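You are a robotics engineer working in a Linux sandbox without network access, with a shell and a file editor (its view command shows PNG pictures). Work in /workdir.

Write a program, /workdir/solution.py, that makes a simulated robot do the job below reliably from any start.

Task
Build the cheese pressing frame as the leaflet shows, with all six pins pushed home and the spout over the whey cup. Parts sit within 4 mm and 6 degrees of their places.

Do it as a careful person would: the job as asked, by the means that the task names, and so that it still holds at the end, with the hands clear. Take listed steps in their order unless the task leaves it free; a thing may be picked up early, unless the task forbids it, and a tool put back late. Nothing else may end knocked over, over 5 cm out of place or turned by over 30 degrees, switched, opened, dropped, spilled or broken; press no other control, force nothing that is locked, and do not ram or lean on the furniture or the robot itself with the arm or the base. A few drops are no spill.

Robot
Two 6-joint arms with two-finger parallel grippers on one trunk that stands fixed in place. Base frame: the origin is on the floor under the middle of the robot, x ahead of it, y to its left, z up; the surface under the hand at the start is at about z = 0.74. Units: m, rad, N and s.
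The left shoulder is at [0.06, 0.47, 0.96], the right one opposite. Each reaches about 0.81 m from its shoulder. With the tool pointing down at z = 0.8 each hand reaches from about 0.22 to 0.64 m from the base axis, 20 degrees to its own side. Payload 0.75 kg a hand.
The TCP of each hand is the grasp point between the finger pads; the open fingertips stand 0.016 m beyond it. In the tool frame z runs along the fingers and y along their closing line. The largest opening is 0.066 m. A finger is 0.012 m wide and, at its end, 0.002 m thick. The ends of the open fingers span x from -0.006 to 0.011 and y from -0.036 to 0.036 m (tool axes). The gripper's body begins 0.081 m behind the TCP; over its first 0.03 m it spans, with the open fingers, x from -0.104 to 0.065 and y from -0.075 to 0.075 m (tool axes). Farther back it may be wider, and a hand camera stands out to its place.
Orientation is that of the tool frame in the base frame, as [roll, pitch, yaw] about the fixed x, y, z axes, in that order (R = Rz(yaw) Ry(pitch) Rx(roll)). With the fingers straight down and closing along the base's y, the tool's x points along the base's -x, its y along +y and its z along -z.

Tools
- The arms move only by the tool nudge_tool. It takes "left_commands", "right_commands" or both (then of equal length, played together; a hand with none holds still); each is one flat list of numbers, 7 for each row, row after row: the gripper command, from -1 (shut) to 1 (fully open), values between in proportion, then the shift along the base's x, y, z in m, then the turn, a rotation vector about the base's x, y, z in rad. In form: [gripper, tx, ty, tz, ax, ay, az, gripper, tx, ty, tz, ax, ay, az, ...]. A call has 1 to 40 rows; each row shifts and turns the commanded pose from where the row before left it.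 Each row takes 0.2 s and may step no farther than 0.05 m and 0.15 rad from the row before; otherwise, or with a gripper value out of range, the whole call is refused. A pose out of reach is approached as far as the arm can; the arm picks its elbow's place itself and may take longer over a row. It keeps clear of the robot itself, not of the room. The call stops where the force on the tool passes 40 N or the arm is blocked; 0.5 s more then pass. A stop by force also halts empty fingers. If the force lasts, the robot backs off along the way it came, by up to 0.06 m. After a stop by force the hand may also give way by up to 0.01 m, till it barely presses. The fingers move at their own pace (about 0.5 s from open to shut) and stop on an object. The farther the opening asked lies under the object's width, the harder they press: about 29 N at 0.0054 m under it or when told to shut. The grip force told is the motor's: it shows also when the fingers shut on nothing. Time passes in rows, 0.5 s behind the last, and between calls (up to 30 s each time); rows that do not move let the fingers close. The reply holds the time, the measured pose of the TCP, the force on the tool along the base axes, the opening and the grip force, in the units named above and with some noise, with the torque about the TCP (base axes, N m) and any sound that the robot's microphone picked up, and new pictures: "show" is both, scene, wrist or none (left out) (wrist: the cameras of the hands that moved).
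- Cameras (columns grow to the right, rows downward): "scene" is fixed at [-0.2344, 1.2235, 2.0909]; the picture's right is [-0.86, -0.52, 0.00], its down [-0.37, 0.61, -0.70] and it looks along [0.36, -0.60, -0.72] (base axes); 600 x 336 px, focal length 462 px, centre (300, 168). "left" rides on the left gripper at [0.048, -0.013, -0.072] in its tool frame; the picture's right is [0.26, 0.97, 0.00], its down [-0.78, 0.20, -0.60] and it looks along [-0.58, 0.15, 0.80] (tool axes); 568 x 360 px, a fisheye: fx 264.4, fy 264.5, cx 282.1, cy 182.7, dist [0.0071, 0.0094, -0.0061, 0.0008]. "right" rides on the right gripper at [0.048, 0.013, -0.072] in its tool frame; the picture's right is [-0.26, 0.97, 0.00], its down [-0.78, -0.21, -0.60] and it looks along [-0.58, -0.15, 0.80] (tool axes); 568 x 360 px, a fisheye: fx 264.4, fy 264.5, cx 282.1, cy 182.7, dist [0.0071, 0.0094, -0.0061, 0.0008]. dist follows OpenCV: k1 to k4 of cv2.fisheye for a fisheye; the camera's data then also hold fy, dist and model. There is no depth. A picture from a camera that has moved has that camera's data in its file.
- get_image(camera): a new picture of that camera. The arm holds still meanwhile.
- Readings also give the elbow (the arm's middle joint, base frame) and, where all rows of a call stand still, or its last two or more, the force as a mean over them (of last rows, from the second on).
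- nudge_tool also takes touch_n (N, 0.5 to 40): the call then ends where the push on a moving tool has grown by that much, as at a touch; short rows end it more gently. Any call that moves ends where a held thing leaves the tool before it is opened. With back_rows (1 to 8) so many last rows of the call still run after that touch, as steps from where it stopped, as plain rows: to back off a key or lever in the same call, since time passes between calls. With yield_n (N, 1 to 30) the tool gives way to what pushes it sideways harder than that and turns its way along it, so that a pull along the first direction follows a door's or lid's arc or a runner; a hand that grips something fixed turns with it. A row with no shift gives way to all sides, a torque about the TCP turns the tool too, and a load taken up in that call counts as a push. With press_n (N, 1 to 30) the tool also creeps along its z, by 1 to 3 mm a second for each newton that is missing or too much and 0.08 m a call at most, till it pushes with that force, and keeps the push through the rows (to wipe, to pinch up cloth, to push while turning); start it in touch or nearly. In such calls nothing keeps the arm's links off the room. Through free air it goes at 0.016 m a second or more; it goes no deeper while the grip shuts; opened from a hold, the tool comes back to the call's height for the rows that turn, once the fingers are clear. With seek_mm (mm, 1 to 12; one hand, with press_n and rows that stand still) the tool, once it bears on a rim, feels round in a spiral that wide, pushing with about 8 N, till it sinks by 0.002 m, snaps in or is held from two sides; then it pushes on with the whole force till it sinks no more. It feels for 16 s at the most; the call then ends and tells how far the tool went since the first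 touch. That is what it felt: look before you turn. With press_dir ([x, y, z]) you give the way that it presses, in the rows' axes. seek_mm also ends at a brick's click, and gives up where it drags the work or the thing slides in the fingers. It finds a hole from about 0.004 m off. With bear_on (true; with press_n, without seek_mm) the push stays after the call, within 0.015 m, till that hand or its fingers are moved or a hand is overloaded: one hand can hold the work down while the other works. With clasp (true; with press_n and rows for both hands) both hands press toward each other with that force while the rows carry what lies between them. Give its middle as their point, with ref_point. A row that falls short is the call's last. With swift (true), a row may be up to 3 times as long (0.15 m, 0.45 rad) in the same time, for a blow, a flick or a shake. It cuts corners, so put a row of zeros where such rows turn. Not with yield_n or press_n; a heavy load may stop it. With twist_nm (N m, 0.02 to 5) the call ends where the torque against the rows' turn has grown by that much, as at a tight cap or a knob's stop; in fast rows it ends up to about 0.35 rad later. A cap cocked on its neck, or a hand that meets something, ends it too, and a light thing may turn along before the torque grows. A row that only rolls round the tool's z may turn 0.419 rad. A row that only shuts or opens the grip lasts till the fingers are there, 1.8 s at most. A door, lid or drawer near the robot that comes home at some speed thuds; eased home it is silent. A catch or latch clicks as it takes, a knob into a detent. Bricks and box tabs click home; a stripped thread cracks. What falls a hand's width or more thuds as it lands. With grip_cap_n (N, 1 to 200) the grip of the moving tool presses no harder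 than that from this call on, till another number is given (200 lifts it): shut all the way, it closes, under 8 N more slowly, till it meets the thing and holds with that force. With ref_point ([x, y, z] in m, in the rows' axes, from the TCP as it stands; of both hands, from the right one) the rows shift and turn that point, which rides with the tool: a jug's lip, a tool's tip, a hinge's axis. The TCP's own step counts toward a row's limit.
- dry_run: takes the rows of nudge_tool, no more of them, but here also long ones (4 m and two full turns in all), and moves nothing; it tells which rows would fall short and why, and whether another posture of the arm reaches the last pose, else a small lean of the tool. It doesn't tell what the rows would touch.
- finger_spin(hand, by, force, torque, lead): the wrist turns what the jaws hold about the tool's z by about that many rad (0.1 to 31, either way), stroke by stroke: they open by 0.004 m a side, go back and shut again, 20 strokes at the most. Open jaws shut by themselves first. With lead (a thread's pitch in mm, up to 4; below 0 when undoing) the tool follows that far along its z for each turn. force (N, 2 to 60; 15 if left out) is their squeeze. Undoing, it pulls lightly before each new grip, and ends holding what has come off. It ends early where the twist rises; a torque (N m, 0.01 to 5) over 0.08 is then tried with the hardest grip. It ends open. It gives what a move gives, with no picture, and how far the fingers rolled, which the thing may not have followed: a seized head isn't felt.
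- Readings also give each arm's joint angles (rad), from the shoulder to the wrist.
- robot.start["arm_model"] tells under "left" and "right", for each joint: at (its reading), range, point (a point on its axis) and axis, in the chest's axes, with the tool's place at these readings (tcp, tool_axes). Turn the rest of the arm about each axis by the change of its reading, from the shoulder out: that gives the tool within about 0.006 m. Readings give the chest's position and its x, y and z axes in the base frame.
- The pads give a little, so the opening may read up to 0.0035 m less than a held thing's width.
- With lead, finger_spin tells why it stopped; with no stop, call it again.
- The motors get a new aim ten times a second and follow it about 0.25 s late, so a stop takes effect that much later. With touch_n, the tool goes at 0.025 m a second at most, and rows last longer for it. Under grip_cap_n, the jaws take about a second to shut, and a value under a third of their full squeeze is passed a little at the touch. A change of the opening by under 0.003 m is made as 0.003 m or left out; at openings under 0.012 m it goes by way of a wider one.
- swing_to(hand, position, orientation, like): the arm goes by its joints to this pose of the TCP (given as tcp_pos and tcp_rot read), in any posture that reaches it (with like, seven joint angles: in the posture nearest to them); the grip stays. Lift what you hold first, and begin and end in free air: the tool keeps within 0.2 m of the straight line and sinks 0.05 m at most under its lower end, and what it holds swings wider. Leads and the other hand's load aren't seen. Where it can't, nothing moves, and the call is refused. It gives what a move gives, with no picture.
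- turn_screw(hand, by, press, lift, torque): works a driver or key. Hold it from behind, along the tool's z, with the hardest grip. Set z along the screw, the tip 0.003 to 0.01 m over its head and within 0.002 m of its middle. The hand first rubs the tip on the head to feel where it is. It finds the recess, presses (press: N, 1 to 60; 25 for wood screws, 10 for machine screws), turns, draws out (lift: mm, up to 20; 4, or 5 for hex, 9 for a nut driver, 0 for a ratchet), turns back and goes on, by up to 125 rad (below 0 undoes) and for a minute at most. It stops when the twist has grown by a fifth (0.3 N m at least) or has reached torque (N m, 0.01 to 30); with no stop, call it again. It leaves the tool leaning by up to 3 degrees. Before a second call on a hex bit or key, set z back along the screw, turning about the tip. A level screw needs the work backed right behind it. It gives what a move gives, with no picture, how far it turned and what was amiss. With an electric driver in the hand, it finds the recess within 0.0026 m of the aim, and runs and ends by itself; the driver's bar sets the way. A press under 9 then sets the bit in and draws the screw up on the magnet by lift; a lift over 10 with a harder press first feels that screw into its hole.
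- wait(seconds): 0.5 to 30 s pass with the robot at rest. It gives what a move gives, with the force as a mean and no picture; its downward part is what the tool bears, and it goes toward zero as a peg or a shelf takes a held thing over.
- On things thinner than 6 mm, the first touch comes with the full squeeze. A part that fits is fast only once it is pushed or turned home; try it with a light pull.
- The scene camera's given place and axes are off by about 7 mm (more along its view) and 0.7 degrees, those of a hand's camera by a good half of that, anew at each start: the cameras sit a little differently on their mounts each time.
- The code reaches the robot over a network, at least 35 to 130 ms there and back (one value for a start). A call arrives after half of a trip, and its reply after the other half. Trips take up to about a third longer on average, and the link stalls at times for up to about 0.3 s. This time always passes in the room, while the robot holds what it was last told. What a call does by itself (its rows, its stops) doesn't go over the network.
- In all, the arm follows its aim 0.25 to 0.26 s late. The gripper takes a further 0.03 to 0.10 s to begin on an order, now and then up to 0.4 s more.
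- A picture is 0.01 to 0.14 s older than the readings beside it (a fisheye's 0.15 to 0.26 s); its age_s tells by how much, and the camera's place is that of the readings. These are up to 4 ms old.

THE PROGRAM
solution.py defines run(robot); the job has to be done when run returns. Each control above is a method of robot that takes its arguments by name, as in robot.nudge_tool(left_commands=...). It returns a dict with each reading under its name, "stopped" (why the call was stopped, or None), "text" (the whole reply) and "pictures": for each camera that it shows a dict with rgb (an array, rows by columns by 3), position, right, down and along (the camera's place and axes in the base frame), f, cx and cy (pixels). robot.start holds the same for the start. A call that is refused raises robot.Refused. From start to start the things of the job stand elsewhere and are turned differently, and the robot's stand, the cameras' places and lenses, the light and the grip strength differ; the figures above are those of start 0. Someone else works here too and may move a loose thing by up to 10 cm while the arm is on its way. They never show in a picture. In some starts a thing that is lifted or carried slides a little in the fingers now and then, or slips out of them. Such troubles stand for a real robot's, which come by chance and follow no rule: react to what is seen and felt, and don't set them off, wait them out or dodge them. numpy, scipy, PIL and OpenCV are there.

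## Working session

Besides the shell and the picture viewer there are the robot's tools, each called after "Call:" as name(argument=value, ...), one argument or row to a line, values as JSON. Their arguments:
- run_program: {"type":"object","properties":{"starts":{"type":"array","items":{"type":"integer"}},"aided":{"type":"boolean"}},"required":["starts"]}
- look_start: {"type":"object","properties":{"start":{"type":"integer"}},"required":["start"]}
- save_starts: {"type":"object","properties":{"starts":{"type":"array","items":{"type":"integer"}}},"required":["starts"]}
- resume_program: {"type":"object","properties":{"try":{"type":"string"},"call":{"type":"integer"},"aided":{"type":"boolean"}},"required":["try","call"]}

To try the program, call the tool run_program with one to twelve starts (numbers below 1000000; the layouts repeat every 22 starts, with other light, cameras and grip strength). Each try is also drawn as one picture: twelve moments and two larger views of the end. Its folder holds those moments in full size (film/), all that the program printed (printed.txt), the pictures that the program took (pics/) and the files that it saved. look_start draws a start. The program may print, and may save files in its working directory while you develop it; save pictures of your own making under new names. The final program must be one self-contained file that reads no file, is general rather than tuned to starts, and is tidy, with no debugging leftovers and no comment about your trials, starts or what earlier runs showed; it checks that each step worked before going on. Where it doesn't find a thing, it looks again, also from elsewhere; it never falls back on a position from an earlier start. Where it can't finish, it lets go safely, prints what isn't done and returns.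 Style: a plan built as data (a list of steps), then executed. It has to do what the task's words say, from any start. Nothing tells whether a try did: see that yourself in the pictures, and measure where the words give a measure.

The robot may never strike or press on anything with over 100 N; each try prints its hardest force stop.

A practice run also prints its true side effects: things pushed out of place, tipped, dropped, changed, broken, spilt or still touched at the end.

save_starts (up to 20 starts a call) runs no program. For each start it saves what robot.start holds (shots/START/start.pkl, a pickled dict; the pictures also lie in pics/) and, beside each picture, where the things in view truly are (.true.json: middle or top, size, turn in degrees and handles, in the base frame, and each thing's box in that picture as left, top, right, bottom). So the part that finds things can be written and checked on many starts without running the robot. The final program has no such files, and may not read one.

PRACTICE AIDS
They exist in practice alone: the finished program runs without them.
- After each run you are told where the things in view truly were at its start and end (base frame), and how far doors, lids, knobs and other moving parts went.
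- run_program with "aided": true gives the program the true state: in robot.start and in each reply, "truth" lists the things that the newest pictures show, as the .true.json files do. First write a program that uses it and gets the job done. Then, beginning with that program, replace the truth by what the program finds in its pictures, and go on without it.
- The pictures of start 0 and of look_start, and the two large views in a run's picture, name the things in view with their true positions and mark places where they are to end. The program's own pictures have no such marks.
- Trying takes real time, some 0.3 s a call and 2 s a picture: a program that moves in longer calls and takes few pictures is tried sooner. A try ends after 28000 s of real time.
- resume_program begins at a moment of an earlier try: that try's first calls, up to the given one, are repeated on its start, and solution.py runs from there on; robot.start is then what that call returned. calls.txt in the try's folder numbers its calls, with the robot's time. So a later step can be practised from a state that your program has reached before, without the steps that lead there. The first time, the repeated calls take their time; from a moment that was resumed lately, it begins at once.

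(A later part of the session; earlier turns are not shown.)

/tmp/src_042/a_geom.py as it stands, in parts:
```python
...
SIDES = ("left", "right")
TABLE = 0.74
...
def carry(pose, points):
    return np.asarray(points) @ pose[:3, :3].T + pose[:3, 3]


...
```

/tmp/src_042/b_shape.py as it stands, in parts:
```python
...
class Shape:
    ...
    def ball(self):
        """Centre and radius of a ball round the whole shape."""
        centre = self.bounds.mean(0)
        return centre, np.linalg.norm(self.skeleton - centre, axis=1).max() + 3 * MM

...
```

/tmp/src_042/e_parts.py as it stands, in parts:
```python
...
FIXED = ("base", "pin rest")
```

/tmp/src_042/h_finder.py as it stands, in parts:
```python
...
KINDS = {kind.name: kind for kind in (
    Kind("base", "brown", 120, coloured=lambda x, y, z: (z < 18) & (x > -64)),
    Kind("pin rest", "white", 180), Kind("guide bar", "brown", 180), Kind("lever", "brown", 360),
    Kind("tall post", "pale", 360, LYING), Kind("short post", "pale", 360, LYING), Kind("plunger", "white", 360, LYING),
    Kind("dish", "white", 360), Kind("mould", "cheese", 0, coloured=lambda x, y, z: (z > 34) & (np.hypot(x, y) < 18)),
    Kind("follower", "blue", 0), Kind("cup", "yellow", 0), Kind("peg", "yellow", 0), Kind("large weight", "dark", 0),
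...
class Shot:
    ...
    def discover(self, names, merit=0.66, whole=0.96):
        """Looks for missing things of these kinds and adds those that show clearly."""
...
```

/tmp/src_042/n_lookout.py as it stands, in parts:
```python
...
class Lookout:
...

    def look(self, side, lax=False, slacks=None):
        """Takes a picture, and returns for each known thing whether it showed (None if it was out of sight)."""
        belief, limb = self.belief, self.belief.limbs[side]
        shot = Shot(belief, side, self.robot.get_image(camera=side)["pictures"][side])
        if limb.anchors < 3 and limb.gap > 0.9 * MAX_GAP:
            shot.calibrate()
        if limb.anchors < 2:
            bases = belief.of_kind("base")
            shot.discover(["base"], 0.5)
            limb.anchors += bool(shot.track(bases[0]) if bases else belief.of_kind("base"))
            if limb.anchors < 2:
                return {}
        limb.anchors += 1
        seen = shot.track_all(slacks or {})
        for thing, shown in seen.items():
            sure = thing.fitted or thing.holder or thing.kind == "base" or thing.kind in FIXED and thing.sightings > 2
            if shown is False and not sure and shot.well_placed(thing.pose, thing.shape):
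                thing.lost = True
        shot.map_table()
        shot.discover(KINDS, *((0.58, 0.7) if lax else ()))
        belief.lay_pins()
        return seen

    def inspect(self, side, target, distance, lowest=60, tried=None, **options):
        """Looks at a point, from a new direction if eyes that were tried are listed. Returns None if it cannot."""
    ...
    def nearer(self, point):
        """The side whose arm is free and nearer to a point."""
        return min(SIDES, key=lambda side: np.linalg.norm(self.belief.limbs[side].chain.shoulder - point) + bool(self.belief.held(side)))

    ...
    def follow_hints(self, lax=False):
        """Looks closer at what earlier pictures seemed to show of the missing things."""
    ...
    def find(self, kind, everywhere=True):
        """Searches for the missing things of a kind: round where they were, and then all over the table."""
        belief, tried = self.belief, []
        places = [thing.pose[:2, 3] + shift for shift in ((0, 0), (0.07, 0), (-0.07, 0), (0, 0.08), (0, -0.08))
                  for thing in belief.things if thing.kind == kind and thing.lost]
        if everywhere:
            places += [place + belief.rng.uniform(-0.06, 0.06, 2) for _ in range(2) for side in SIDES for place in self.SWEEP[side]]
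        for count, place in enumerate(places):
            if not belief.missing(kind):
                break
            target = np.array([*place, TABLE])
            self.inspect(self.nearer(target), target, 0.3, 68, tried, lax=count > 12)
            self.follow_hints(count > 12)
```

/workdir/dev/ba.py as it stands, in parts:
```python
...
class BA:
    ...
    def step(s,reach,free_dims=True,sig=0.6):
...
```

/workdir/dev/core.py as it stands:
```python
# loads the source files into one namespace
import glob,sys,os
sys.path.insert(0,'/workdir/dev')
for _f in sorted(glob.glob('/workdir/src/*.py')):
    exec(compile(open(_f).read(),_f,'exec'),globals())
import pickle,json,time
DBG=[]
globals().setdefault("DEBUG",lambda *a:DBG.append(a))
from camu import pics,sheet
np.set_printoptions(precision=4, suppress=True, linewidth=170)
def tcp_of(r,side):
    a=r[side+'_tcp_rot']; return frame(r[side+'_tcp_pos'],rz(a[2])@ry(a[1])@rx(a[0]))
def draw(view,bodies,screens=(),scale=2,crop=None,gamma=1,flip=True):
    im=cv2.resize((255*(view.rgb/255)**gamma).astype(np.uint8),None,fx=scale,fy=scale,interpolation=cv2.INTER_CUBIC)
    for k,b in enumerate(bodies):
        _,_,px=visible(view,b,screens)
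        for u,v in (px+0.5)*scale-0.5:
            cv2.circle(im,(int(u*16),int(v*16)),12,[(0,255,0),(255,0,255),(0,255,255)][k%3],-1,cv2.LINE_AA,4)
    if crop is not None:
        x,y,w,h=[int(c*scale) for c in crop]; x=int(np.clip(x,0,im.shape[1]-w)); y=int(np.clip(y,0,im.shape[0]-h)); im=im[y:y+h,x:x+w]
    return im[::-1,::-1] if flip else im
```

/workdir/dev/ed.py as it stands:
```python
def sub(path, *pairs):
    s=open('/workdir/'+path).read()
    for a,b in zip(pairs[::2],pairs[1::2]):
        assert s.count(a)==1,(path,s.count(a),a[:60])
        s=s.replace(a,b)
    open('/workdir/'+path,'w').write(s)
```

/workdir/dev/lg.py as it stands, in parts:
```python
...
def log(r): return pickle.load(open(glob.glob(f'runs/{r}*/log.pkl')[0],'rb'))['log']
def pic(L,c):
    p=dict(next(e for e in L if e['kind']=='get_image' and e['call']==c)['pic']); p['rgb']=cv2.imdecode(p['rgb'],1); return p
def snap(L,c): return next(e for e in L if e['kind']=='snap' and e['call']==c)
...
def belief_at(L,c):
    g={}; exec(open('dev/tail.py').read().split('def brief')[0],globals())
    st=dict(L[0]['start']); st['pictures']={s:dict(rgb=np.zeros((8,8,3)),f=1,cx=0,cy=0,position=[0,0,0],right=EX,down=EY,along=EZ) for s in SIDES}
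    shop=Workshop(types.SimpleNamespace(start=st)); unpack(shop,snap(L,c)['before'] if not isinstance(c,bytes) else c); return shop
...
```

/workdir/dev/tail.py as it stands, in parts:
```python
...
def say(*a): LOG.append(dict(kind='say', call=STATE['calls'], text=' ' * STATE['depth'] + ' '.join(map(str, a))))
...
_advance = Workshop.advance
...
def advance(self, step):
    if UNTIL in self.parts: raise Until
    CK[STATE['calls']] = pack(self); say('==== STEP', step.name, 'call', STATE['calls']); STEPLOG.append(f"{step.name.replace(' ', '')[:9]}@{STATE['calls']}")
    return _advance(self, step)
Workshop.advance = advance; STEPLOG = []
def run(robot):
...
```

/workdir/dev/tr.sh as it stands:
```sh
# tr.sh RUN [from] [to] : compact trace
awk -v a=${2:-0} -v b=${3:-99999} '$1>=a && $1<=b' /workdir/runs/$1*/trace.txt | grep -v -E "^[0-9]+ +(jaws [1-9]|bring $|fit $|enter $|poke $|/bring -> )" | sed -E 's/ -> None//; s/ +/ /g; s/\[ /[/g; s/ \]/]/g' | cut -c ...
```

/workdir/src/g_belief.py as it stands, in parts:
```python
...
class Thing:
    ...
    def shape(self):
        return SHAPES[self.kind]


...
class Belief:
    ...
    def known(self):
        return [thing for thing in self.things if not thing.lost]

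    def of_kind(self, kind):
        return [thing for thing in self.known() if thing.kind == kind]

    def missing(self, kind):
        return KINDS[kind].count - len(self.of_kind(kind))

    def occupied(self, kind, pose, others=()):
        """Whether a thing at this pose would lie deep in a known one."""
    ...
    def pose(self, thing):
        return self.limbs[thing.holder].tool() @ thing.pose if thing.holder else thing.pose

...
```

View /workdir/v/a.png

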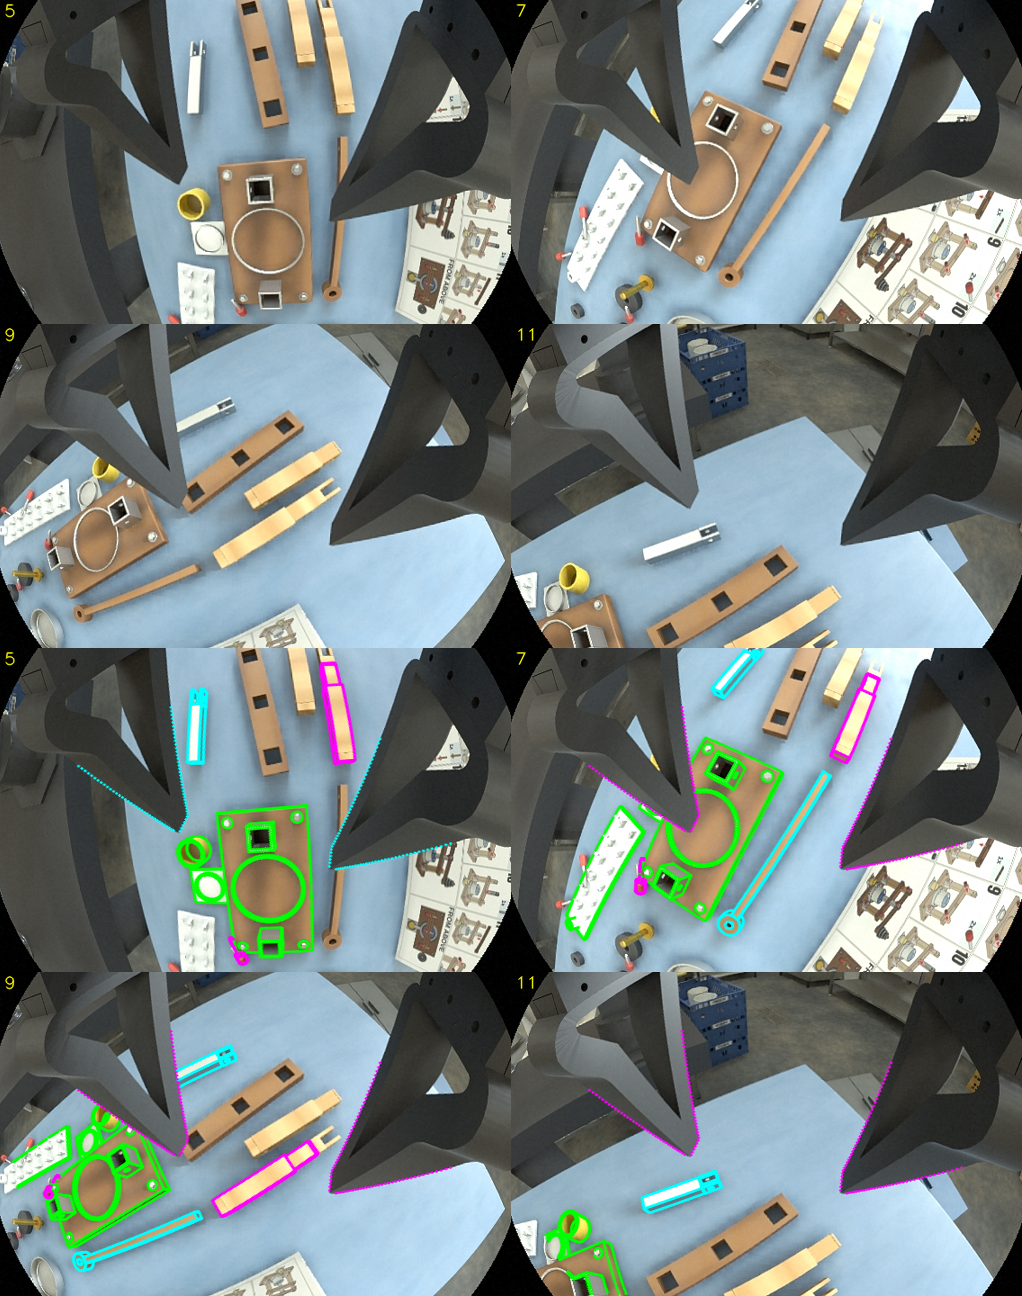

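```bash
cd /workdir && cat > /tmp/e3.py <<'EOF'
import sys; sys.path.insert(0,'dev')
from ed import sub
sub('src/n_lookout.py',
'''    def look(self, side, lax=False, slacks=None):
        """Takes a picture, and returns for each known thing whether it showed (None if it was out of sight)."""
''','''    def look(self, side, lax=False, slacks=None, doubted=None):
        """Takes a picture, and returns for each known thing whether it showed (None if it was out of sight).

        A doubted thing has to compete anew with the missing ones for its place.
        """
''',
'''        shot.discover(KINDS, *((0.58, 0.7) if lax else ()))
''','''        if doubted:
            doubted.lost = True
        shot.discover(KINDS, *((0.58, 0.7) if lax else ()))
        if doubted and doubted.lost:
            doubted.lost = belief.occupied(doubted.kind, doubted.pose)
''',
'''        """Searches for the missing things of a kind: round where they were, and then all over the table."""
        belief, tried = self.belief, []
        places = [thing.pose[:2, 3] + shift for shift in ((0, 0), (0.07, 0), (-0.07, 0), (0, 0.08), (0, -0.08))
                  for thing in belief.things if thing.kind == kind and thing.lost]
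        if everywhere:
            places += [place + belief.rng.uniform(-0.06, 0.06, 2) for _ in range(2) for side in SIDES for place in self.SWEEP[side]]
        for count, place in enumerate(places):
            if not belief.missing(kind):
                break
            target = np.array([*place, TABLE])
            self.inspect(self.nearer(target), target, 0.3, 68, tried, lax=count > 12)
            self.follow_hints(count > 12)
''','''        """Searches for the missing things of a kind: round where they were, among their look-alikes, and all over the table."""
        belief, tried = self.belief, []
        places = [(thing.pose[:2, 3] + shift, None) for shift in ((0, 0), (0.07, 0), (-0.07, 0), (0, 0.08), (0, -0.08))
                  for thing in belief.things if thing.kind == kind and thing.lost]
        for _ in range(2 * everywhere):
            places += [(carry(thing.pose, thing.shape.ball[0])[:2], thing) for thing in belief.known() if self.may_be(thing, kind)]
            places += [(place + belief.rng.uniform(-0.06, 0.06, 2), None) for side in SIDES for place in self.SWEEP[side]]
        for count, (place, doubted) in enumerate(places):
            if not belief.missing(kind):
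                break
            target, lax = np.array([*place, TABLE]), count > 13 and not doubted
            self.inspect(self.nearer(target), target, 0.3, 68, tried, lax=lax, doubted=doubted)
            self.follow_hints(lax)

    @staticmethod
    def may_be(thing, kind):
        """Whether a loose thing looks enough like another kind to have been taken for the wrong one."""
        return KINDS[thing.kind].colour == KINDS[kind].colour and not (thing.kind in (kind, *FIXED) or thing.fitted or thing.holder)
''')
sub('dev/tail.py','''    return _advance(self, step)
''','''    try: _advance(self, step); STATE['noway'] = 0
    except Setback as e:
        say('SETBACK', e); STATE['noway'] = STATE.get('noway', 0) + 1 if 'no way' in str(e) else 0
        if STATE['noway'] >= 2: print(step.name, e); raise Until
        raise
''')
EOF
python /tmp/e3.py && python dev/build.py && cat > /tmp/t1.py <<'EOF'
import sys; sys.path.insert(0,'/workdir/dev')
from lg import *
L=log('043')
for c in (9,38,44,52,54,56):
    shop=belief_at(L,c); b=shop.belief; side=snap(L,c)['side']
    class R:
        def get_image(s,camera): return {'pictures':{camera:pic(L,c)}}
    shop.robot=R(); d=b.of_kind('short post')[0]
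    shop.look(side,doubted=d)
    print(c,[(t.kind,np.round(carry(t.pose,t.shape.ball[0])[:2],3).tolist(),t.lost) for t in b.things if 'post' in t.kind])
EOF
python /tmp/t1.py
```

```text
9 [('short post', [0.609, 0.458], True), ('tall post', [0.608, 0.478], False)]
38 [('short post', [0.608, 0.457], False)]
44 [('short post', [0.608, 0.457], False)]
52 [('short post', [0.608, 0.457], False)]
54 [('short post', [0.561, 0.536], False), ('tall post', [0.607, 0.478], False)]
56 [('short post', [0.608, 0.457], False)]
```

Call:
run_program(
  starts=[68],
)

```text
start 68: the program ran to its end; ended at 1890 s after 1061 calls; force stops 0; side effects: wj weight0 is still touched; picture: runs/044_start68/film.png
truly, at the start (base frame, m): tall post middle [0.606, 0.474, 0.753], turned 91.0 degrees; short post middle [0.56, 0.532, 0.753], turned 90.0 degrees; spouted dish middle [0.573, -0.068, 0.754], turned -10.0 degrees; baby cheese mould middle [0.611, -0.221, 0.77], turned -92.0 degrees; blue follower middle [0.387, -0.328, 0.755], turned -49.0 degrees; guide bar middle [0.495, 0.478, 0.749], turned -84.0 degrees; forked plunger middle [0.392, 0.46, 0.75], turned -96.0 degrees; press lever middle [0.589, 0.212, 0.751], turned -95.0 degrees; weight peg middle [0.464, -0.003, 0.78], turned 136.0 degrees; knobbed pin middle [0.286, 0.0, 0.752], turned -127.0 degrees; knobbed pin middle [0.246, -0.117, 0.748], turned -42.0 degrees; knobbed pin middle [0.419, 0.075, 0.761], turned -125.0 degrees; knobbed pin middle [0.487, -0.253, 0.748], turned -45.0 degrees; knobbed pin middle [0.501, -0.18, 0.753], turned 65.0 degrees; knobbed pin middle [0.454, -0.09, 0.761], turned 10.0 degrees; large iron weight middle [0.438, -0.07, 0.748], turned -84.0 degrees
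truly, at the end (base frame, m): tall post middle [0.48, 0.285, 0.857], turned 90.0 degrees; short post middle [0.48, 0.115, 0.837], turned 90.0 degrees; spouted dish middle [0.462, 0.201, 0.775], turned -90.0 degrees; baby cheese mould middle [0.48, 0.201, 0.794], turned 25.0 degrees; blue follower middle [0.48, 0.201, 0.821], turned -45.0 degrees; guide bar middle [0.481, 0.199, 0.885], turned -90.0 degrees; forked plunger middle [0.481, 0.197, 0.904], turned 90.0 degrees; press lever middle [0.483, 0.16, 0.941], turned -88.0 degrees; weight peg middle [0.486, 0.037, 0.943], turned 63.0 degrees; knobbed pin middle [0.477, 0.285, 0.903], turned -89.0 degrees; knobbed pin middle [0.48, 0.193, 0.949], turned -90.0 degrees; knobbed pin middle [0.477, 0.115, 0.902], turned 92.0 degrees; knobbed pin middle [0.471, 0.115, 0.782], turned -88.0 degrees; knobbed pin middle [0.477, 0.285, 0.94], turned 87.0 degrees; large iron weight middle [0.486, 0.04, 0.93], turned -94.0 degrees; middling iron weight middle [0.454, -0.162, 0.748], turned -142.0 degrees
short post: the short post is not where it was
right socket pin: the pin is not where it was
right socket pin: the jaws have not caught the pin
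right socket pin: the pin is not where it was
pivot pin: the lever is not in its place
peg: the peg is not in its place
large weight: the large weight is not in its place
large weight: the large weight is not in its place
large weight: the large weight is not in its place
large weight: the large weight is not in its place
large weight: the large weight is not in its place
large weight: the large weight is not in its place
large weight: the large weight is not in its place
large weight: the right arm has no free route
HOPELESS the large weight could not be fitted
calls 1061 pics 223 real 2186 s, in calls 2013 s; shortpost@43 shortpost@48 tallpost@76 rightsock@111 rightsock@115 rightsock@126 rightsock@129 leftsocke@210 leftsocke@233 cup@266 dish@291 dish@313 dish@339 dish@363 mould@394 mould@417 follower@446 follower@469 guidebar@499 rightbarp@538 leftbarpi@568 plunger@626 lever@657 lever@680 lever@704 pivotpin@734 lever@780 plungerpi@801 plungerpi@823 peg@862 peg@894 largeweig@920 largeweig@951 largeweig@969 largeweig@986 largeweig@1003 largeweig@1019 largeweig@1034 largeweig@1049
```

```bash
cd /workdir && bash dev/tr.sh 044 704 865 | cut -c1-190 | grep -v "push\|jaws" | head -150
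```

```text
704 look l 7 dtool [0.7 -0.5 0.3]
704 ==== STEP lever call 704
704 next_move lever -> move lever 2.1 
704 take lever right c0.1+1.8 w32 gap52 z[21 57 -80] x[27 75 60] at[-3 -158 16] True
708 travel_to err[1.4 -1.1 1.2 -0.2 -0.2 -0.2]
710 look r 6 dtool [-0.4 -0.6 -0.4]
712 glide err[0.9 -0.7 -1. -0.1 -0.1 -0.1]
713 look r 4 dtool [-0.8 -0.4 -0.7]
714 glide err[0. -0.1 -0.4 0.1 0.1 -0.]
715 steer err[0.7 -0.5 -0.4 -0.1 -0. 0.2]
716 steer err[-0.3 0.9 -0.3 -0.2 -0. 0.4]
718 glide err[-2.3 -0.1 1.9 0.4 -0.2 0.5]
719 look r 5 held:True dtool [0.3 -0.8 -0.4] dheld [2.5 1.1 -0.9 -1.2 1. -0.4]
721 travel_to err[0.1 0. 0.3 0. -0. 0.1]
722 look r 12 held:True dtool [0.6 1.3 0.2] dheld [-0.2 0.1 0.5 -0.2 -0.1 -0.1]
723 glide err[0.1 -1.4 0.7 -0.2 0.1 -0.1]
724 look r 11 held:True dtool [-0. 0.2 -0.2] dheld [-0.1 0.1 0.1 -0.1 -0. -0.]
725 steer err[0.9 -0.1 1.7 -0.1 -0.3 -0.2]
726 steer err[-0.1 -0.8 -1.2 -0. -0.5 -0.1]
727 steer err[-0.3 1.5 5.6 0.6 -1.1 0.]
728 steer err[0. -0.6 -1. 0.7 -1. 0.3]
729 slide 16.8m -> 10.9m 
730 slide 2.0m -> -1.5m 
731 look r 11 held:True dtool [-0.2 0. -0.2] dheld [-6.4 6.2 5.9 -1.8 -3.1 1.5]
732 steer err[2.1 0.3 -3.4 -4. 1.1 -2.4]
733 steer err[1.4 0.3 -2.6 -4.2 1.2 -2.4]
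734 steer err[0.8 1.2 0.5 -4.1 1.1 -2.5]
734 ==== STEP pivot pin call 734
734 next_move pin -> move pin 0.5 
734 take pin left c0.4+0.0 w16 gap27 z[50 0 -87] x[-87 0 -50] at[-16 0 12] True
736 travel_to err[-1.4 0.3 -0.8 -0.1 -0.3 -0.2]
738 look l 5 dtool [-0.6 -0.4 0.7]
740 glide err[-0.7 -0.5 -1.3 -0.2 -0. 0.4]
741 look l 4 dtool [0.7 -0.3 -0.6]
742 glide err[2.6 -0.2 0.4 0.2 -0.1 -0.1]
743 steer err[-1.2 0.7 -0.2 0.3 0.2 -0.1]
744 steer err[0. -0.2 0.5 0.3 0.2 -0.3]
746 glide err[0.5 -0.5 0.3 -0.2 -0.2 -0.1]
747 look l 5 held:True dtool [0.6 -0.2 0.] dheld [0.5 -0.2 -0.3 0.3 1.3 0.5]
749 travel_to err[0.2 0.8 0.3 -0.1 -0.2 0.2]
750 look l 14 held:True dtool [0.5 0.2 -0.3] dheld [0.3 -0.2 -0.4 0.2 0. 0.3]
751 glide err[-0. 0.5 -3.7 0.3 0.3 0.3]
752 look l 14 held:True dtool [0.9 -0.2 -0.1] dheld [0. -0. -0. 0. -0. 0.]
753 steer err[-0. 3.2 6.3 -1.3 1. -2.]
754 steer err[-0.2 2.5 1.1 -1.3 1. -1.8]
755 steer err[0.2 1.4 0.1 -1.4 1.1 -1.9]
756 steer err[0.5 -0.8 0.9 0.1 0.1 0.4]
757 steer err[-0.8 -1. 1.3 0.2 0.1 0.3]
758 steer err[1.5 -0.2 -0.4 0.4 0.3 0.5]
762 slide 25.0m -> 23.2m 
765 slide 0.5m -> -0.7m 
768 glide err[0.1 2.4 2.4 -0.2 -0. 0.1]
769 look l 11 -pin dtool [-0.3 0.3 -0.2]
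769 review -> True off[0.4 0.1 0.1] rot[-0.1 -0.7 -0.1] h-0.4
772 glide err[3.3 -3.3 1.6 -0.1 0.1 -0.3]
776 look r 18 dtool [0.8 0.5 -0.4]
778 look r 13 -pin dtool [-0.5 0.5 0.]
780 look r 13 -pin dtool [0.3 0.1 0.1]
780 review -> True off[-0.2 -2. -4.9] rot[7.8 -1.3 -0.8] h5.6
780 SETBACK the lever is not in its place
780 ==== STEP lever call 780
780 next_move lever -> move lever 0.1 
780 take lever left c0.0+0.1 w11 gap31 z[0 -21 -98] x[0 -98 21] at[0 -40 18] False
784 travel_to err[1.2 1.4 -0. 0.2 -0.1 0.1]
786 look l 14 dtool [1. 0.3 -0.2]
788 glide err[0.8 -0.7 0.4 -0. -0.2 -0.]
789 look l 14 dtool [0.6 -0.1 0.2]
790 glide err[-0.1 -0.3 -1.3 0.1 0.2 -0.1]
791 steer err[0. -0.1 0.9 -0. 0. -0.]
792 steer err[-0.2 0.4 0.6 -0. -0. 0.]
794 look l 11 held:True dtool [0.6 -0.4 0.3] dheld [-0.3 0.1 0.2 0.2 -0.9 0.1]
795 slide -1.0m -> -0.1m 
798 glide err[-0.7 -1.7 0.2 0.2 0.2 -0.2]
801 look l 18 dtool [0.4 -0.1 -0.4]
801 review -> True off[-0.3 0.6 -0.8] rot[1. -0.2 -0.4] h0.4
801 ==== STEP plunger pin call 801
801 next_move pin -> move pin 2.2 via [36.1 48.6 74.8] 
801 take pin left c0.4+0.2 w16 gap36 z[-60 0 -80] x[80 0 -60] at[-8 0 12] True
803 travel_to err[-0. -2.3 -1.6 -0.4 -0.1 -0.]
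804 look l 3 dtool [0.5 -3.1 0.1]
806 glide err[0.3 2.5 -0.2 0.1 -0.1 0.1]
807 look l 3 dtool [0.7 0.7 -0.3]
808 glide err[0.5 -0.2 0.1 0. 0. -0.2]
809 steer err[-2.1 -0.5 -0.1 0. 0.1 -0.5]
810 steer err[1.3 -0.8 1.3 -0.2 0. -0.2]
812 glide err[-0.5 1.3 -1.7 0.2 0. 0.]
813 look l 2 held:True dtool [0.7 -0.3 0.2] dheld [0. -0.4 0.3 -1. -0.3 -1.3]
813 put pin [36.1 48.6 74.8]
816 travel_to err[0.3 1.8 -0.9 -0.4 -0. -0.1]
817 look l 9 held:True dtool [0.2 0.2 -0.2] dheld [0.7 0.2 0.7 0.2 -3.1 0.5]
818 glide err[1.3 -1.2 1.2 0.1 0.1 0.5]
822 glide err[-0.7 -1. -0.5 -0.2 0. -0.3]
823 look l 11 dtool [0.2 0. 0.2]
823 ==== STEP plunger pin call 823
823 next_move pin -> move pin 0.0 
823 take pin left c0.0+0.0 w16 gap36 z[50 0 -87] x[-87 0 -50] at[-16 0 12] True
825 travel_to err[2. 0.6 -0. 0.1 -0.2 0.1]
827 look l 1 dtool [0.3 0.8 0.5]
829 glide err[0.6 -2.8 0.9 0.1 -0.4 0.]
830 look l 1 dtool [0.6 0. -0.1]
831 glide err[-0.7 1. 0.6 -0. 0.1 -0.]
832 steer err[-0.4 -0. -0.1 0. 0.2 0.1]
833 steer err[0.6 -0.7 0.1 0. 0.1 -0.]
835 glide err[-1.2 0.9 -0.1 0. 0.2 -0.]
836 look l 1 held:True dtool [0.4 -0.4 0.2] dheld [-0.3 0.1 -0.2 -0.3 -0.9 -0.6]
838 travel_to err[1.2 -1.1 -0.3 0.1 0.2 -0.2]
839 look l 14 held:True dtool [0.7 -0.2 0.] dheld [0.6 -0.3 -0.4 0.3 0.8 0.6]
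840 glide err[-0.9 -1.1 -0.1 0. -0. -0.1]
841 look l 14 held:True dtool [0.6 -0.4 0.4] dheld [0. -0. -0.1 0. -0. 0.]
842 steer err[-0.2 1.2 0.3 -0.1 -0.2 0.1]
843 steer err[-0.2 -0.8 -0.4 -0. -0.2 0.]
844 steer err[0.7 -0.1 -0.2 0. -0.3 0.]
846 slide 25.0m -> 26.6m 
858 slide 0.5m -> -2.1m 
861 glide err[1.8 -0.5 1. -0.2 -0.3 0.4]
862 look l 11 -lever -pin dtool [1.1 -0.7 -0.]
862 review -> True off[-0.2 0.6 0.7] rot[-0.3 -2.9 -1.] h0.2
862 ==== STEP peg call 862
862 next_move peg -> move peg 0.1 
862 take peg left c0.0+0.1 w10 gap30 z[0 50 -87] x[0 87 50] at[0 -5 51] True
865 travel_to err[-0.2 -0.2 -1.4 0.1 -0.1 0.1]
```

View /workdir/runs/044_start68/film.png

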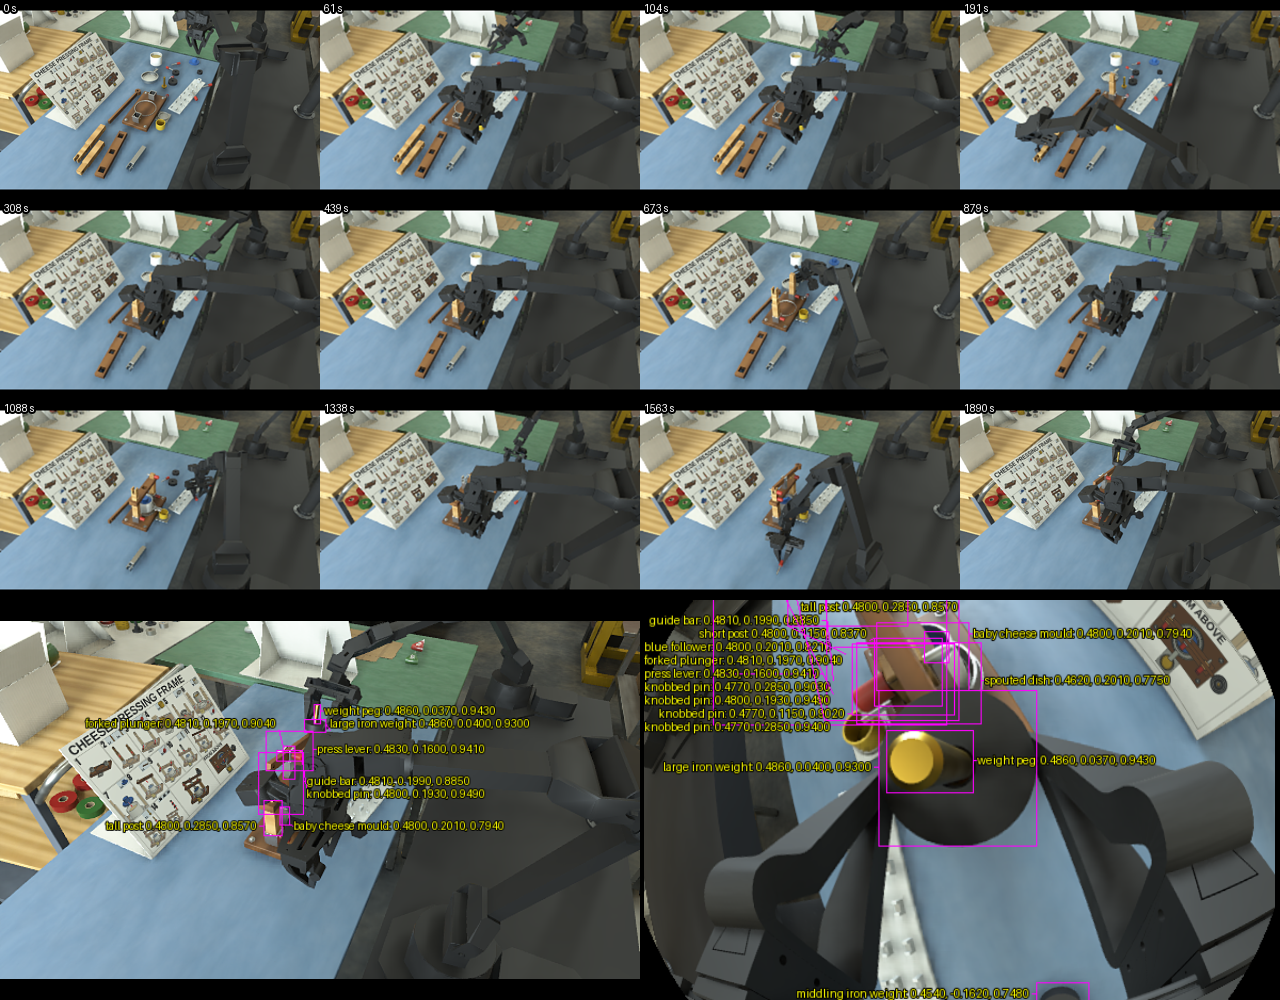

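```bash
cd /workdir && bash dev/tr.sh 044 723 735 | cut -c1-150; bash dev/tr.sh 044 758 769 | cut -c1-150;  python dev/lg.py 044 724 731 750 752 769 776 780 801 both s=1.1 c=4 f=lever:0,40,10 w=290,230 >/dev/null
```

```text
723 glide err[0.1 -1.4 0.7 -0.2 0.1 -0.1]
724 look r 11 held:True dtool [-0. 0.2 -0.2] dheld [-0.1 0.1 0.1 -0.1 -0. -0.]
725 steer err[0.9 -0.1 1.7 -0.1 -0.3 -0.2]
726 steer err[-0.1 -0.8 -1.2 -0. -0.5 -0.1]
727 steer err[-0.3 1.5 5.6 0.6 -1.1 0.]
728 steer err[0. -0.6 -1. 0.7 -1. 0.3]
729 push 0.4N err[-0.2 -1.4 -5.1 -0.3 0.3 0.1]
729 slide 16.8m -> 10.9m 
730 push 0.4N err[-2.8 1.3 -3.4 -0. -0.4 0.6]
730 slide 2.0m -> -1.5m 
731 look r 11 held:True dtool [-0.2 0. -0.2] dheld [-6.4 6.2 5.9 -1.8 -3.1 1.5]
732 steer err[2.1 0.3 -3.4 -4. 1.1 -2.4]
733 steer err[1.4 0.3 -2.6 -4.2 1.2 -2.4]
734 steer err[0.8 1.2 0.5 -4.1 1.1 -2.5]
734 ==== STEP pivot pin call 734
734 next_move pin -> move pin 0.5 
734 take pin left c0.4+0.0 w16 gap27 z[50 0 -87] x[-87 0 -50] at[-16 0 12] True
758 steer err[1.5 -0.2 -0.4 0.4 0.3 0.5]
759 push 0.4N err[-0.8 -0.6 0.1 0. 0.3 -0.3]
760 push 1.2N err[-3.4 -1.1 -0.5 -0. 0.3 -0.4]
761 push 3.9N err[1.8 -0.3 0.2 -0.2 -0.2 -0.5]
762 push 2.4N err[1.8 -0.3 0.1 -0.3 -0.1 -0.3]
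762 slide 25.0m -> 23.2m 
763 push 0.4N err[-0.4 -0.4 0.3 -0. 0.1 -0.2]
764 push 0.6N err[-1.1 -0.5 0.1 0. -0.1 -0.]
765 push 1.4N err[1.1 -0.3 0. 0.1 -0. -0.2]
765 slide 0.5m -> -0.7m 
768 glide err[0.1 2.4 2.4 -0.2 -0. 0.1]
769 look l 11 -pin dtool [-0.3 0.3 -0.2]
769 review -> True off[0.4 0.1 0.1] rot[-0.1 -0.7 -0.1] h-0.4
```

View /workdir/v/a.png

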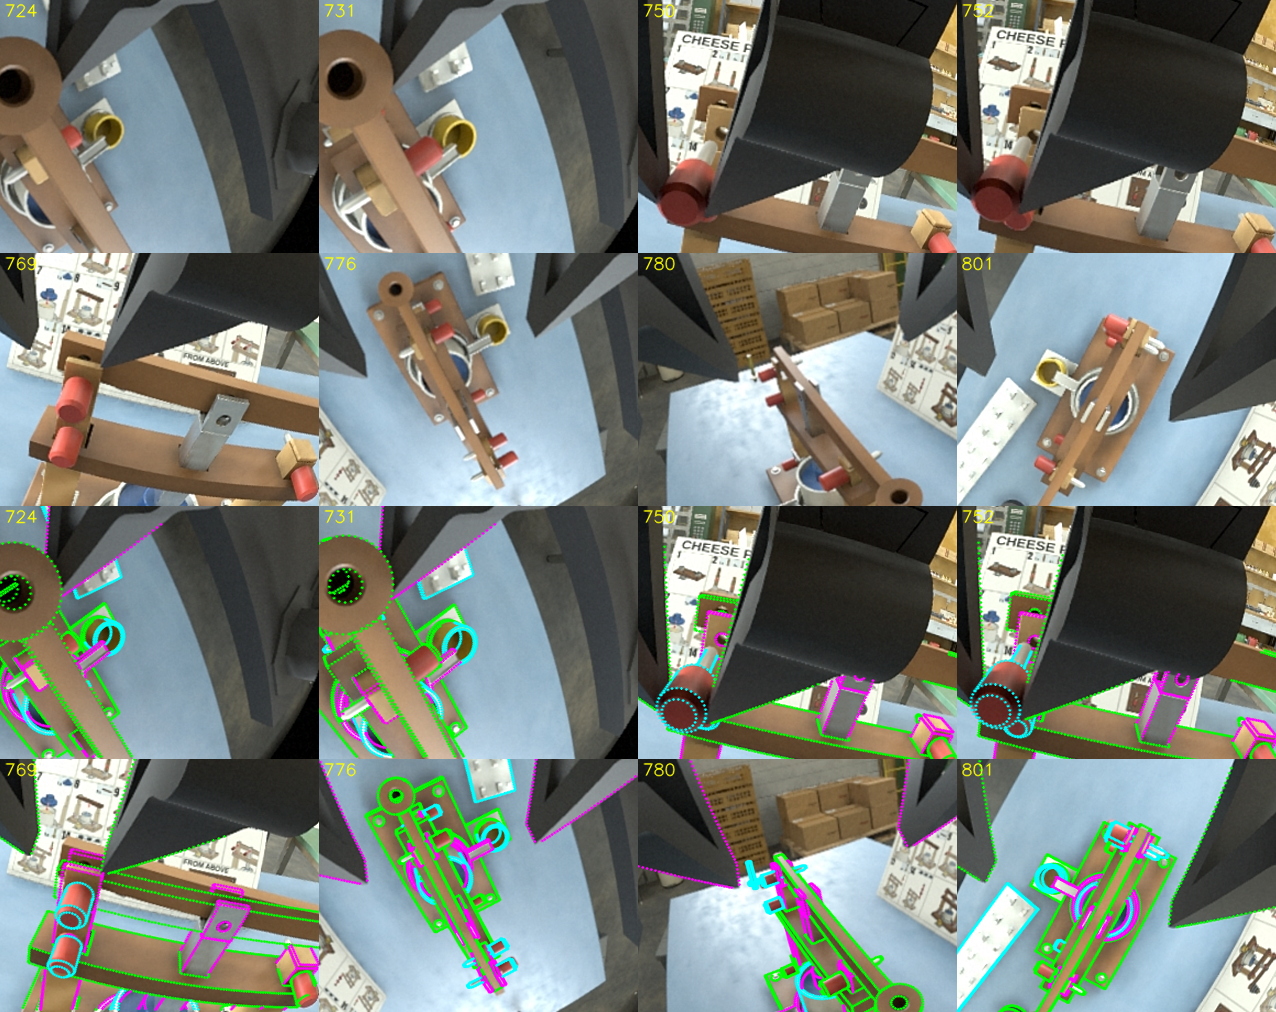

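```bash
cd /workdir && bash dev/tr.sh 044 111 210 | cut -c1-140 | grep -v "steer\|glide\|travel_to" | head -100
```

```text
111 look l 8 dtool [0.4 0. -0.3]
111 review -> True off[-0. 1.5 2.6] rot[-1. -0. -0.7] h2.6
111 ==== STEP right socket pin call 111
111 next_move pin -> move pin 0.2 
111 take pin right c0.0+0.0 w16 gap36 z[50 0 -87] x[-87 0 -50] at[-16 0 12] True
115 look r 15 dtool [-0. -0.3 -0.6]
115 /take !! Setback('the pin is not where it was')
115 SETBACK the pin is not where it was
115 ==== STEP right socket pin call 115
115 next_move pin -> move pin 0.4 
115 take pin right c0.0+0.0 w16 gap36 z[50 0 -87] x[-87 0 -50] at[-16 0 12] True
117 look r 15 dtool [0.3 -1.1 -0.7]
120 look r 11 dtool [-0.5 -1.4 -1.3]
124 jaws 0.0m 0.0
126 /take !! Setback('the jaws have not caught the pin')
126 SETBACK the jaws have not caught the pin
126 ==== STEP right socket pin call 126
126 next_move pin -> move pin 0.4 
126 take pin right c0.0+0.0 w16 gap36 z[50 0 -87] x[-87 0 -50] at[-16 0 12] True
129 look r 14 -pin dtool [0.2 -0.3 -0.8]
129 /take !! Setback('the pin is not where it was')
129 SETBACK the pin is not where it was
129 ==== STEP right socket pin call 129
131 look r 15 NEW pin dtool [0.2 0. 0.4]
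131 next_move pin -> move pin 1.0 
131 take pin right c0.6+0.0 w16 gap36 z[50 0 -87] x[-87 0 -50] at[-16 0 12] True
134 look r 6 dtool [-0.4 -0.7 -1.1]
137 look r 6 dtool [-0.5 -0.9 -0.1]
141 jaws 0.0m 14.5
143 look r 10 held:True dtool [-0.4 -0.6 -0.1] dheld [-0.8 -0. -0.3 0.2 -0. 0.3]
147 look r 9 held:True dtool [-0.9 2.2 0.3] dheld [0.6 -0. -1. 0.4 -0.2 0.6]
149 look r 10 held:True dtool [-0.3 -0. -0.] dheld [0.1 -0. -0. 0.1 0.2 0.2]
153 push 0.4N err[-6.7 3.4 -1. 0.1 0.4 0.5]
154 push 1.4N err[-1.4 1. -0.7 0.1 0.2 0.4]
155 push 3.3N err[-1.4 0.6 -0.7 -0.3 0. 0.3]
156 push 4.0N err[-1.4 0.9 -0.4 -0.2 0. 0.3]
156 slide 25.0m -> 42.0m 
159 look r 9 held:True dtool [-0.6 1. 0.2] dheld [0.1 0. -0.1 0. 0.1 0.]
166 push 0.4N err[-7.4 3.1 -1.1 -0.4 0.5 0.4]
167 push 1.6N err[-1.6 -0. -2.1 -0.4 0.3 0.3]
168 push 3.6N err[-1.2 0.4 -1.7 -0.1 0.4 -0.1]
169 push 4.0N err[-1.5 0.7 -1.9 0.1 0.5 -0.4]
169 slide 25.0m -> 42.0m 
172 look r 9 held:True dtool [-0.3 0.9 -0.1] dheld [-0. 0. -0.1 0. -0.3 0.]
176 push 0.4N err[-6.1 4.1 -1.6 0. -0.1 1.]
177 push 1.3N err[-1.8 0.8 -2.2 -0.4 -0.4 0.5]
178 push 3.1N err[-1.4 1.1 -1.4 -0.1 0.3 0.1]
179 push 4.0N err[-1.2 1.1 -1.4 -0.2 0.3 0.3]
179 slide 25.0m -> 42.0m 
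182 look r 9 held:True dtool [-0.3 0.5 -0.3] dheld [-0. -0. -0. 0. -0.1 0.1]
188 push 0.4N err[-7.4 4.9 -0.6 0.2 -0. 0.8]
189 push 1.6N err[-1.5 1.6 -1.4 -0.2 -0.1 0.3]
190 push 3.6N err[-1.4 1.5 -1.3 -0.1 -0. 0.3]
191 push 4.0N err[-1.4 1.5 -1.3 -0.1 0. 0.3]
191 slide 25.0m -> 41.9m 
194 look r 9 held:True dtool [-0.3 0.8 -0.2] dheld [-0. 0. -0. -0. -0.1 -0.]
202 push 0.4N err[-0.9 -0.5 -0.3 0. -0.2 0.2]
203 push 0.5N err[-0.8 -0.8 0.3 0. -0.1 0.2]
203 slide 25.0m -> 25.8m 
204 push 0.4N err[1.5 -2. 0.1 0.2 -0.1 -0.2]
205 push 0.4N err[2.3 -1.9 -0. 0.1 -0.2 -0.4]
206 push 0.4N err[-1.8 -0.6 0.2 0.3 0.3 -0.4]
206 slide 0.5m -> 2.3m 
210 look r 12 dtool [-0.2 1.2 0.4]
210 review -> True off[-1.6 0.1 0.4] rot[0. -2.2 -0.4] h1.6
210 ==== STEP left socket pin call 210
210 next_move pin -> move pin 2.1 via [38.4 -12.6 74.8] 
210 take pin right c0.0+0.0 w16 gap36 z[-50 0 -87] x[-87 0 50] at[-4 0 9] True
```

```bash
cd /workdir && grep -n "STEP\|next_move\|review\|SETBACK\|poke" runs/044_start68/trace.txt | sed -n '16,95p' | cut -d: -f2- | grep -v "==== " | cut -c1-120
```

```text
126 next_move pin -> move pin 0.4 
129 SETBACK the pin is not where it was
131 next_move pin -> move pin 1.0 
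210  review  -> True off[-1.6  0.1  0.4] rot[ 0.  -2.2 -0.4] h1.6
210 next_move pin -> move pin 2.1 via [ 38.4 -12.6  74.8] 
233 next_move pin -> move pin 0.6 
266  review  -> True off[-1.3  0.1  0.4] rot[-0.  -2.2  0.7] h1.3
266 next_move cup -> move cup 0.4 
291  review  -> True off[-0.7 -0.3  2.5] rot[-0.3 -0.2  0. ] h2.5
291 next_move dish -> move dish 6.9 via [54.6  0.8 74. ] 
313 next_move dish -> move peg 4.8 via [49. 70. 74.] 
339 next_move dish -> move dish 3.0 via [37.9 68.1 74. ] 
363 next_move dish -> move dish 0.6 
394  review  -> True off[ 1.  -0.1  1.7] rot[-0.5  0.4  0.2] h1.6
394 next_move mould -> move mould 1.8 via [48.5  1.5 74. ] 
417 next_move mould -> move mould 0.1 
446  review  -> True off[-0.7  1.  -0.5] rot[-0.8 -0.3 -0. ] h-0.5
446 next_move follower -> move follower 2.0 via [47.   1.5 74. ] 
469 next_move follower -> move follower 0.2 
499  review  -> True off[-0.1  0.8  0.4] rot[-1.   0.3 -0. ] h0.5
499 next_move guide bar -> move guide bar 0.0 
538  review  -> True off[ 0.4 -0.1  1.6] rot[-0.1 -2.8  0.4] h1.6
538 next_move pin -> move pin 1.9 
568  review  -> True off[-1.3  0.3 -0.1] rot[ 0.  -2.3  0.5] h1.3
568 next_move pin -> move pin 2.1 
598  review  -> True off[-4.1  0.1  0.1] rot[-0.  -2.7  0.5] h4.1
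598  poke 
611  /poke -> <<run_path>.Hand object at 0x7f43188b6270> 
612  review  -> True off[-2.6 -0.4 -0. ] rot[ 0.1 -2.7 -0.6] h2.7
612  poke 
625  /poke -> <<run_path>.Hand object at 0x7f43188b6270> 
626  review  -> True off[-2.7 -0.4 -0.1] rot[ 0.1 -2.6 -0.5] h2.7
626 next_move plunger -> move plunger 0.4 
657  review  -> True off[-0.1  1.   0.1] rot[-0.7 -0.2 -0. ] h0.2
657 next_move lever -> move pin 2.6 via [25.8  2.9 74.8] 
680 next_move lever -> move lever 4.4 via [39.4 -5.7 74. ] 
704 next_move lever -> move lever 2.1 
734 next_move pin -> move pin 0.5 
769  review  -> True off[0.4 0.1 0.1] rot[-0.1 -0.7 -0.1] h-0.4
780 review  -> True off[-0.2 -2.  -4.9] rot[ 7.8 -1.3 -0.8] h5.6
780 SETBACK the lever is not in its place
780 next_move lever -> move lever 0.1 
801  review  -> True off[-0.3  0.6 -0.8] rot[ 1.  -0.2 -0.4] h0.4
801 next_move pin -> move pin 2.2 via [36.1 48.6 74.8] 
823 next_move pin -> move pin 0.0 
862  review  -> True off[-0.2  0.6  0.7] rot[-0.3 -2.9 -1. ] h0.2
862 next_move peg -> move peg 0.1 
894  review  -> True off[  0.4  -3.  -13.4] rot[ 6.4 -0.1  0. ] h-13.0
894 SETBACK the peg is not in its place
894 next_move peg -> move peg 0.2 
920  review  -> True off[-0.2 -1.4 -1.5] rot[ 3.  -0.4 -0.1] h-1.3
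920 next_move large weight -> move large weight 0.3 
951  review  -> True off[  0.3  -2.7 -13.6] rot[9.8 0.6 0.2] h-12.9
```

```bash
cd /workdir && sed -n 1,60p dev/lg.py | cut -c1-220; python - <<'EOF'
import sys; sys.path.insert(0,'/workdir/dev')
from lg import *
L=log('044')
for c in (111,115,117,120,129,131,134):
    s=snap(L,c); print(c,[(np.round(p[:3,3]*1e3).astype(int).tolist(),np.round(p[:3,0],2).tolist(),v) for k,p,v,h in s['things'] if k=='pin' and p[0,3]<0.33])
EOF
```

```text
from core import *
import glob,zlib,types
os.chdir('/workdir')
def log(r): return pickle.load(open(glob.glob(f'runs/{r}*/log.pkl')[0],'rb'))['log']
def pic(L,c):
    p=dict(next(e for e in L if e['kind']=='get_image' and e['call']==c)['pic']); p['rgb']=cv2.imdecode(p['rgb'],1); return p
def snap(L,c): return next(e for e in L if e['kind']=='snap' and e['call']==c)
def overlay(L,c,scale=1,crop=None,lines=True,focus=None,size=(240,180),gamma=0.85):
    s=snap(L,c); v=View(pic(L,c)); v.pose=s['camera']
    B=[Body(SHAPES[k],p) for k,p,r,h in s['things']]; H=[Body(finger_shape(g),t) for t,g in s['tools'].values()]
    if focus is not None:
        k,p,*_=next((t for t in s['things'] if t[3]),None) if focus[0]=='held' else min((t for t in s['things'] if t[0]==focus[0]),key=lambda t:np.linalg.norm(t[1][:3,3]-v.pose[:3,3]))
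        px=v.project(carry(p,np.array(focus[1])*MM)); crop=(px[0]-size[0]/2,px[1]-size[1]/2,*size)
    return np.ascontiguousarray(draw(v,B+H if lines else [],B+H,scale=scale,crop=crop,gamma=gamma))
def belief_at(L,c):
    g={}; exec(open('dev/tail.py').read().split('def brief')[0],globals())
    st=dict(L[0]['start']); st['pictures']={s:dict(rgb=np.zeros((8,8,3)),f=1,cx=0,cy=0,position=[0,0,0],right=EX,down=EY,along=EZ) for s in SIDES}
    shop=Workshop(types.SimpleNamespace(start=st)); unpack(shop,snap(L,c)['before'] if not isinstance(c,bytes) else c); return shop
if __name__=='__main__':
    # lg.py RUN calls... [s=scale] [raw] [f=kind:x,y,z] [w=W,H]
    L=log(sys.argv[1]); o=dict(a.split('=') for a in sys.argv[2:] if '=' in a); C=[int(a) for a in sys.argv[2:] if a.isdigit()]
    f=o.get('f'); f=f and (f.split(':')[0].replace('_',' '),eval(f.split(':')[1]) if ':' in f else (0,0,0))
    ims=[overlay(L,c,float(o.get('s',2 if f else 1)),lines=l,focus=f,size=eval(o.get('w','240,180'))) for l in ((False,) if 'raw' in sys.argv else (False,True) if 'both' in sys.argv else (True,)) for c in C]
    sheet(ims,'v/a.png',int(o.get('c',min(len(ims),len(C) if 'both' in sys.argv and len(C)>1 else 3 if f else 2))),C*2)
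def shop_at(r,c):
    d=pickle.load(open(glob.glob(f'runs/{r}*/log.pkl')[0],'rb')); return belief_at(d['log'],d['ck'][c])
111 [([283, 7, 750], [0.67, -0.74, 0.1], True), ([243, -124, 748], [0.67, 0.74, -0.03], None)]
115 [([283, 7, 750], [0.67, -0.74, 0.1], None), ([243, -124, 748], [0.67, 0.74, -0.03], True)]
117 [([283, 7, 750], [0.67, -0.74, 0.1], None), ([243, -125, 748], [0.67, 0.74, -0.03], None)]
120 [([283, 6, 750], [0.67, -0.74, 0.1], None), ([243, -125, 748], [0.67, 0.74, -0.03], None)]
129 [([283, 6, 750], [0.67, -0.74, 0.1], None), ([243, -125, 748], [0.67, 0.74, -0.03], None)]
131 [([283, 6, 750], [0.67, -0.74, 0.1], None), ([243, -125, 748], [0.67, 0.74, -0.03], True)]
134 [([283, 6, 750], [0.67, -0.74, 0.1], None), ([243, -125, 748], [0.67, 0.74, -0.03], None)]
```

```bash
cd /workdir && python dev/lg.py 044 115 117 120 129 149 159 182 194 both s=1.1 c=4 f=pin:0,0,0 w=290,230 >/dev/null
```

```text
(no output)
```

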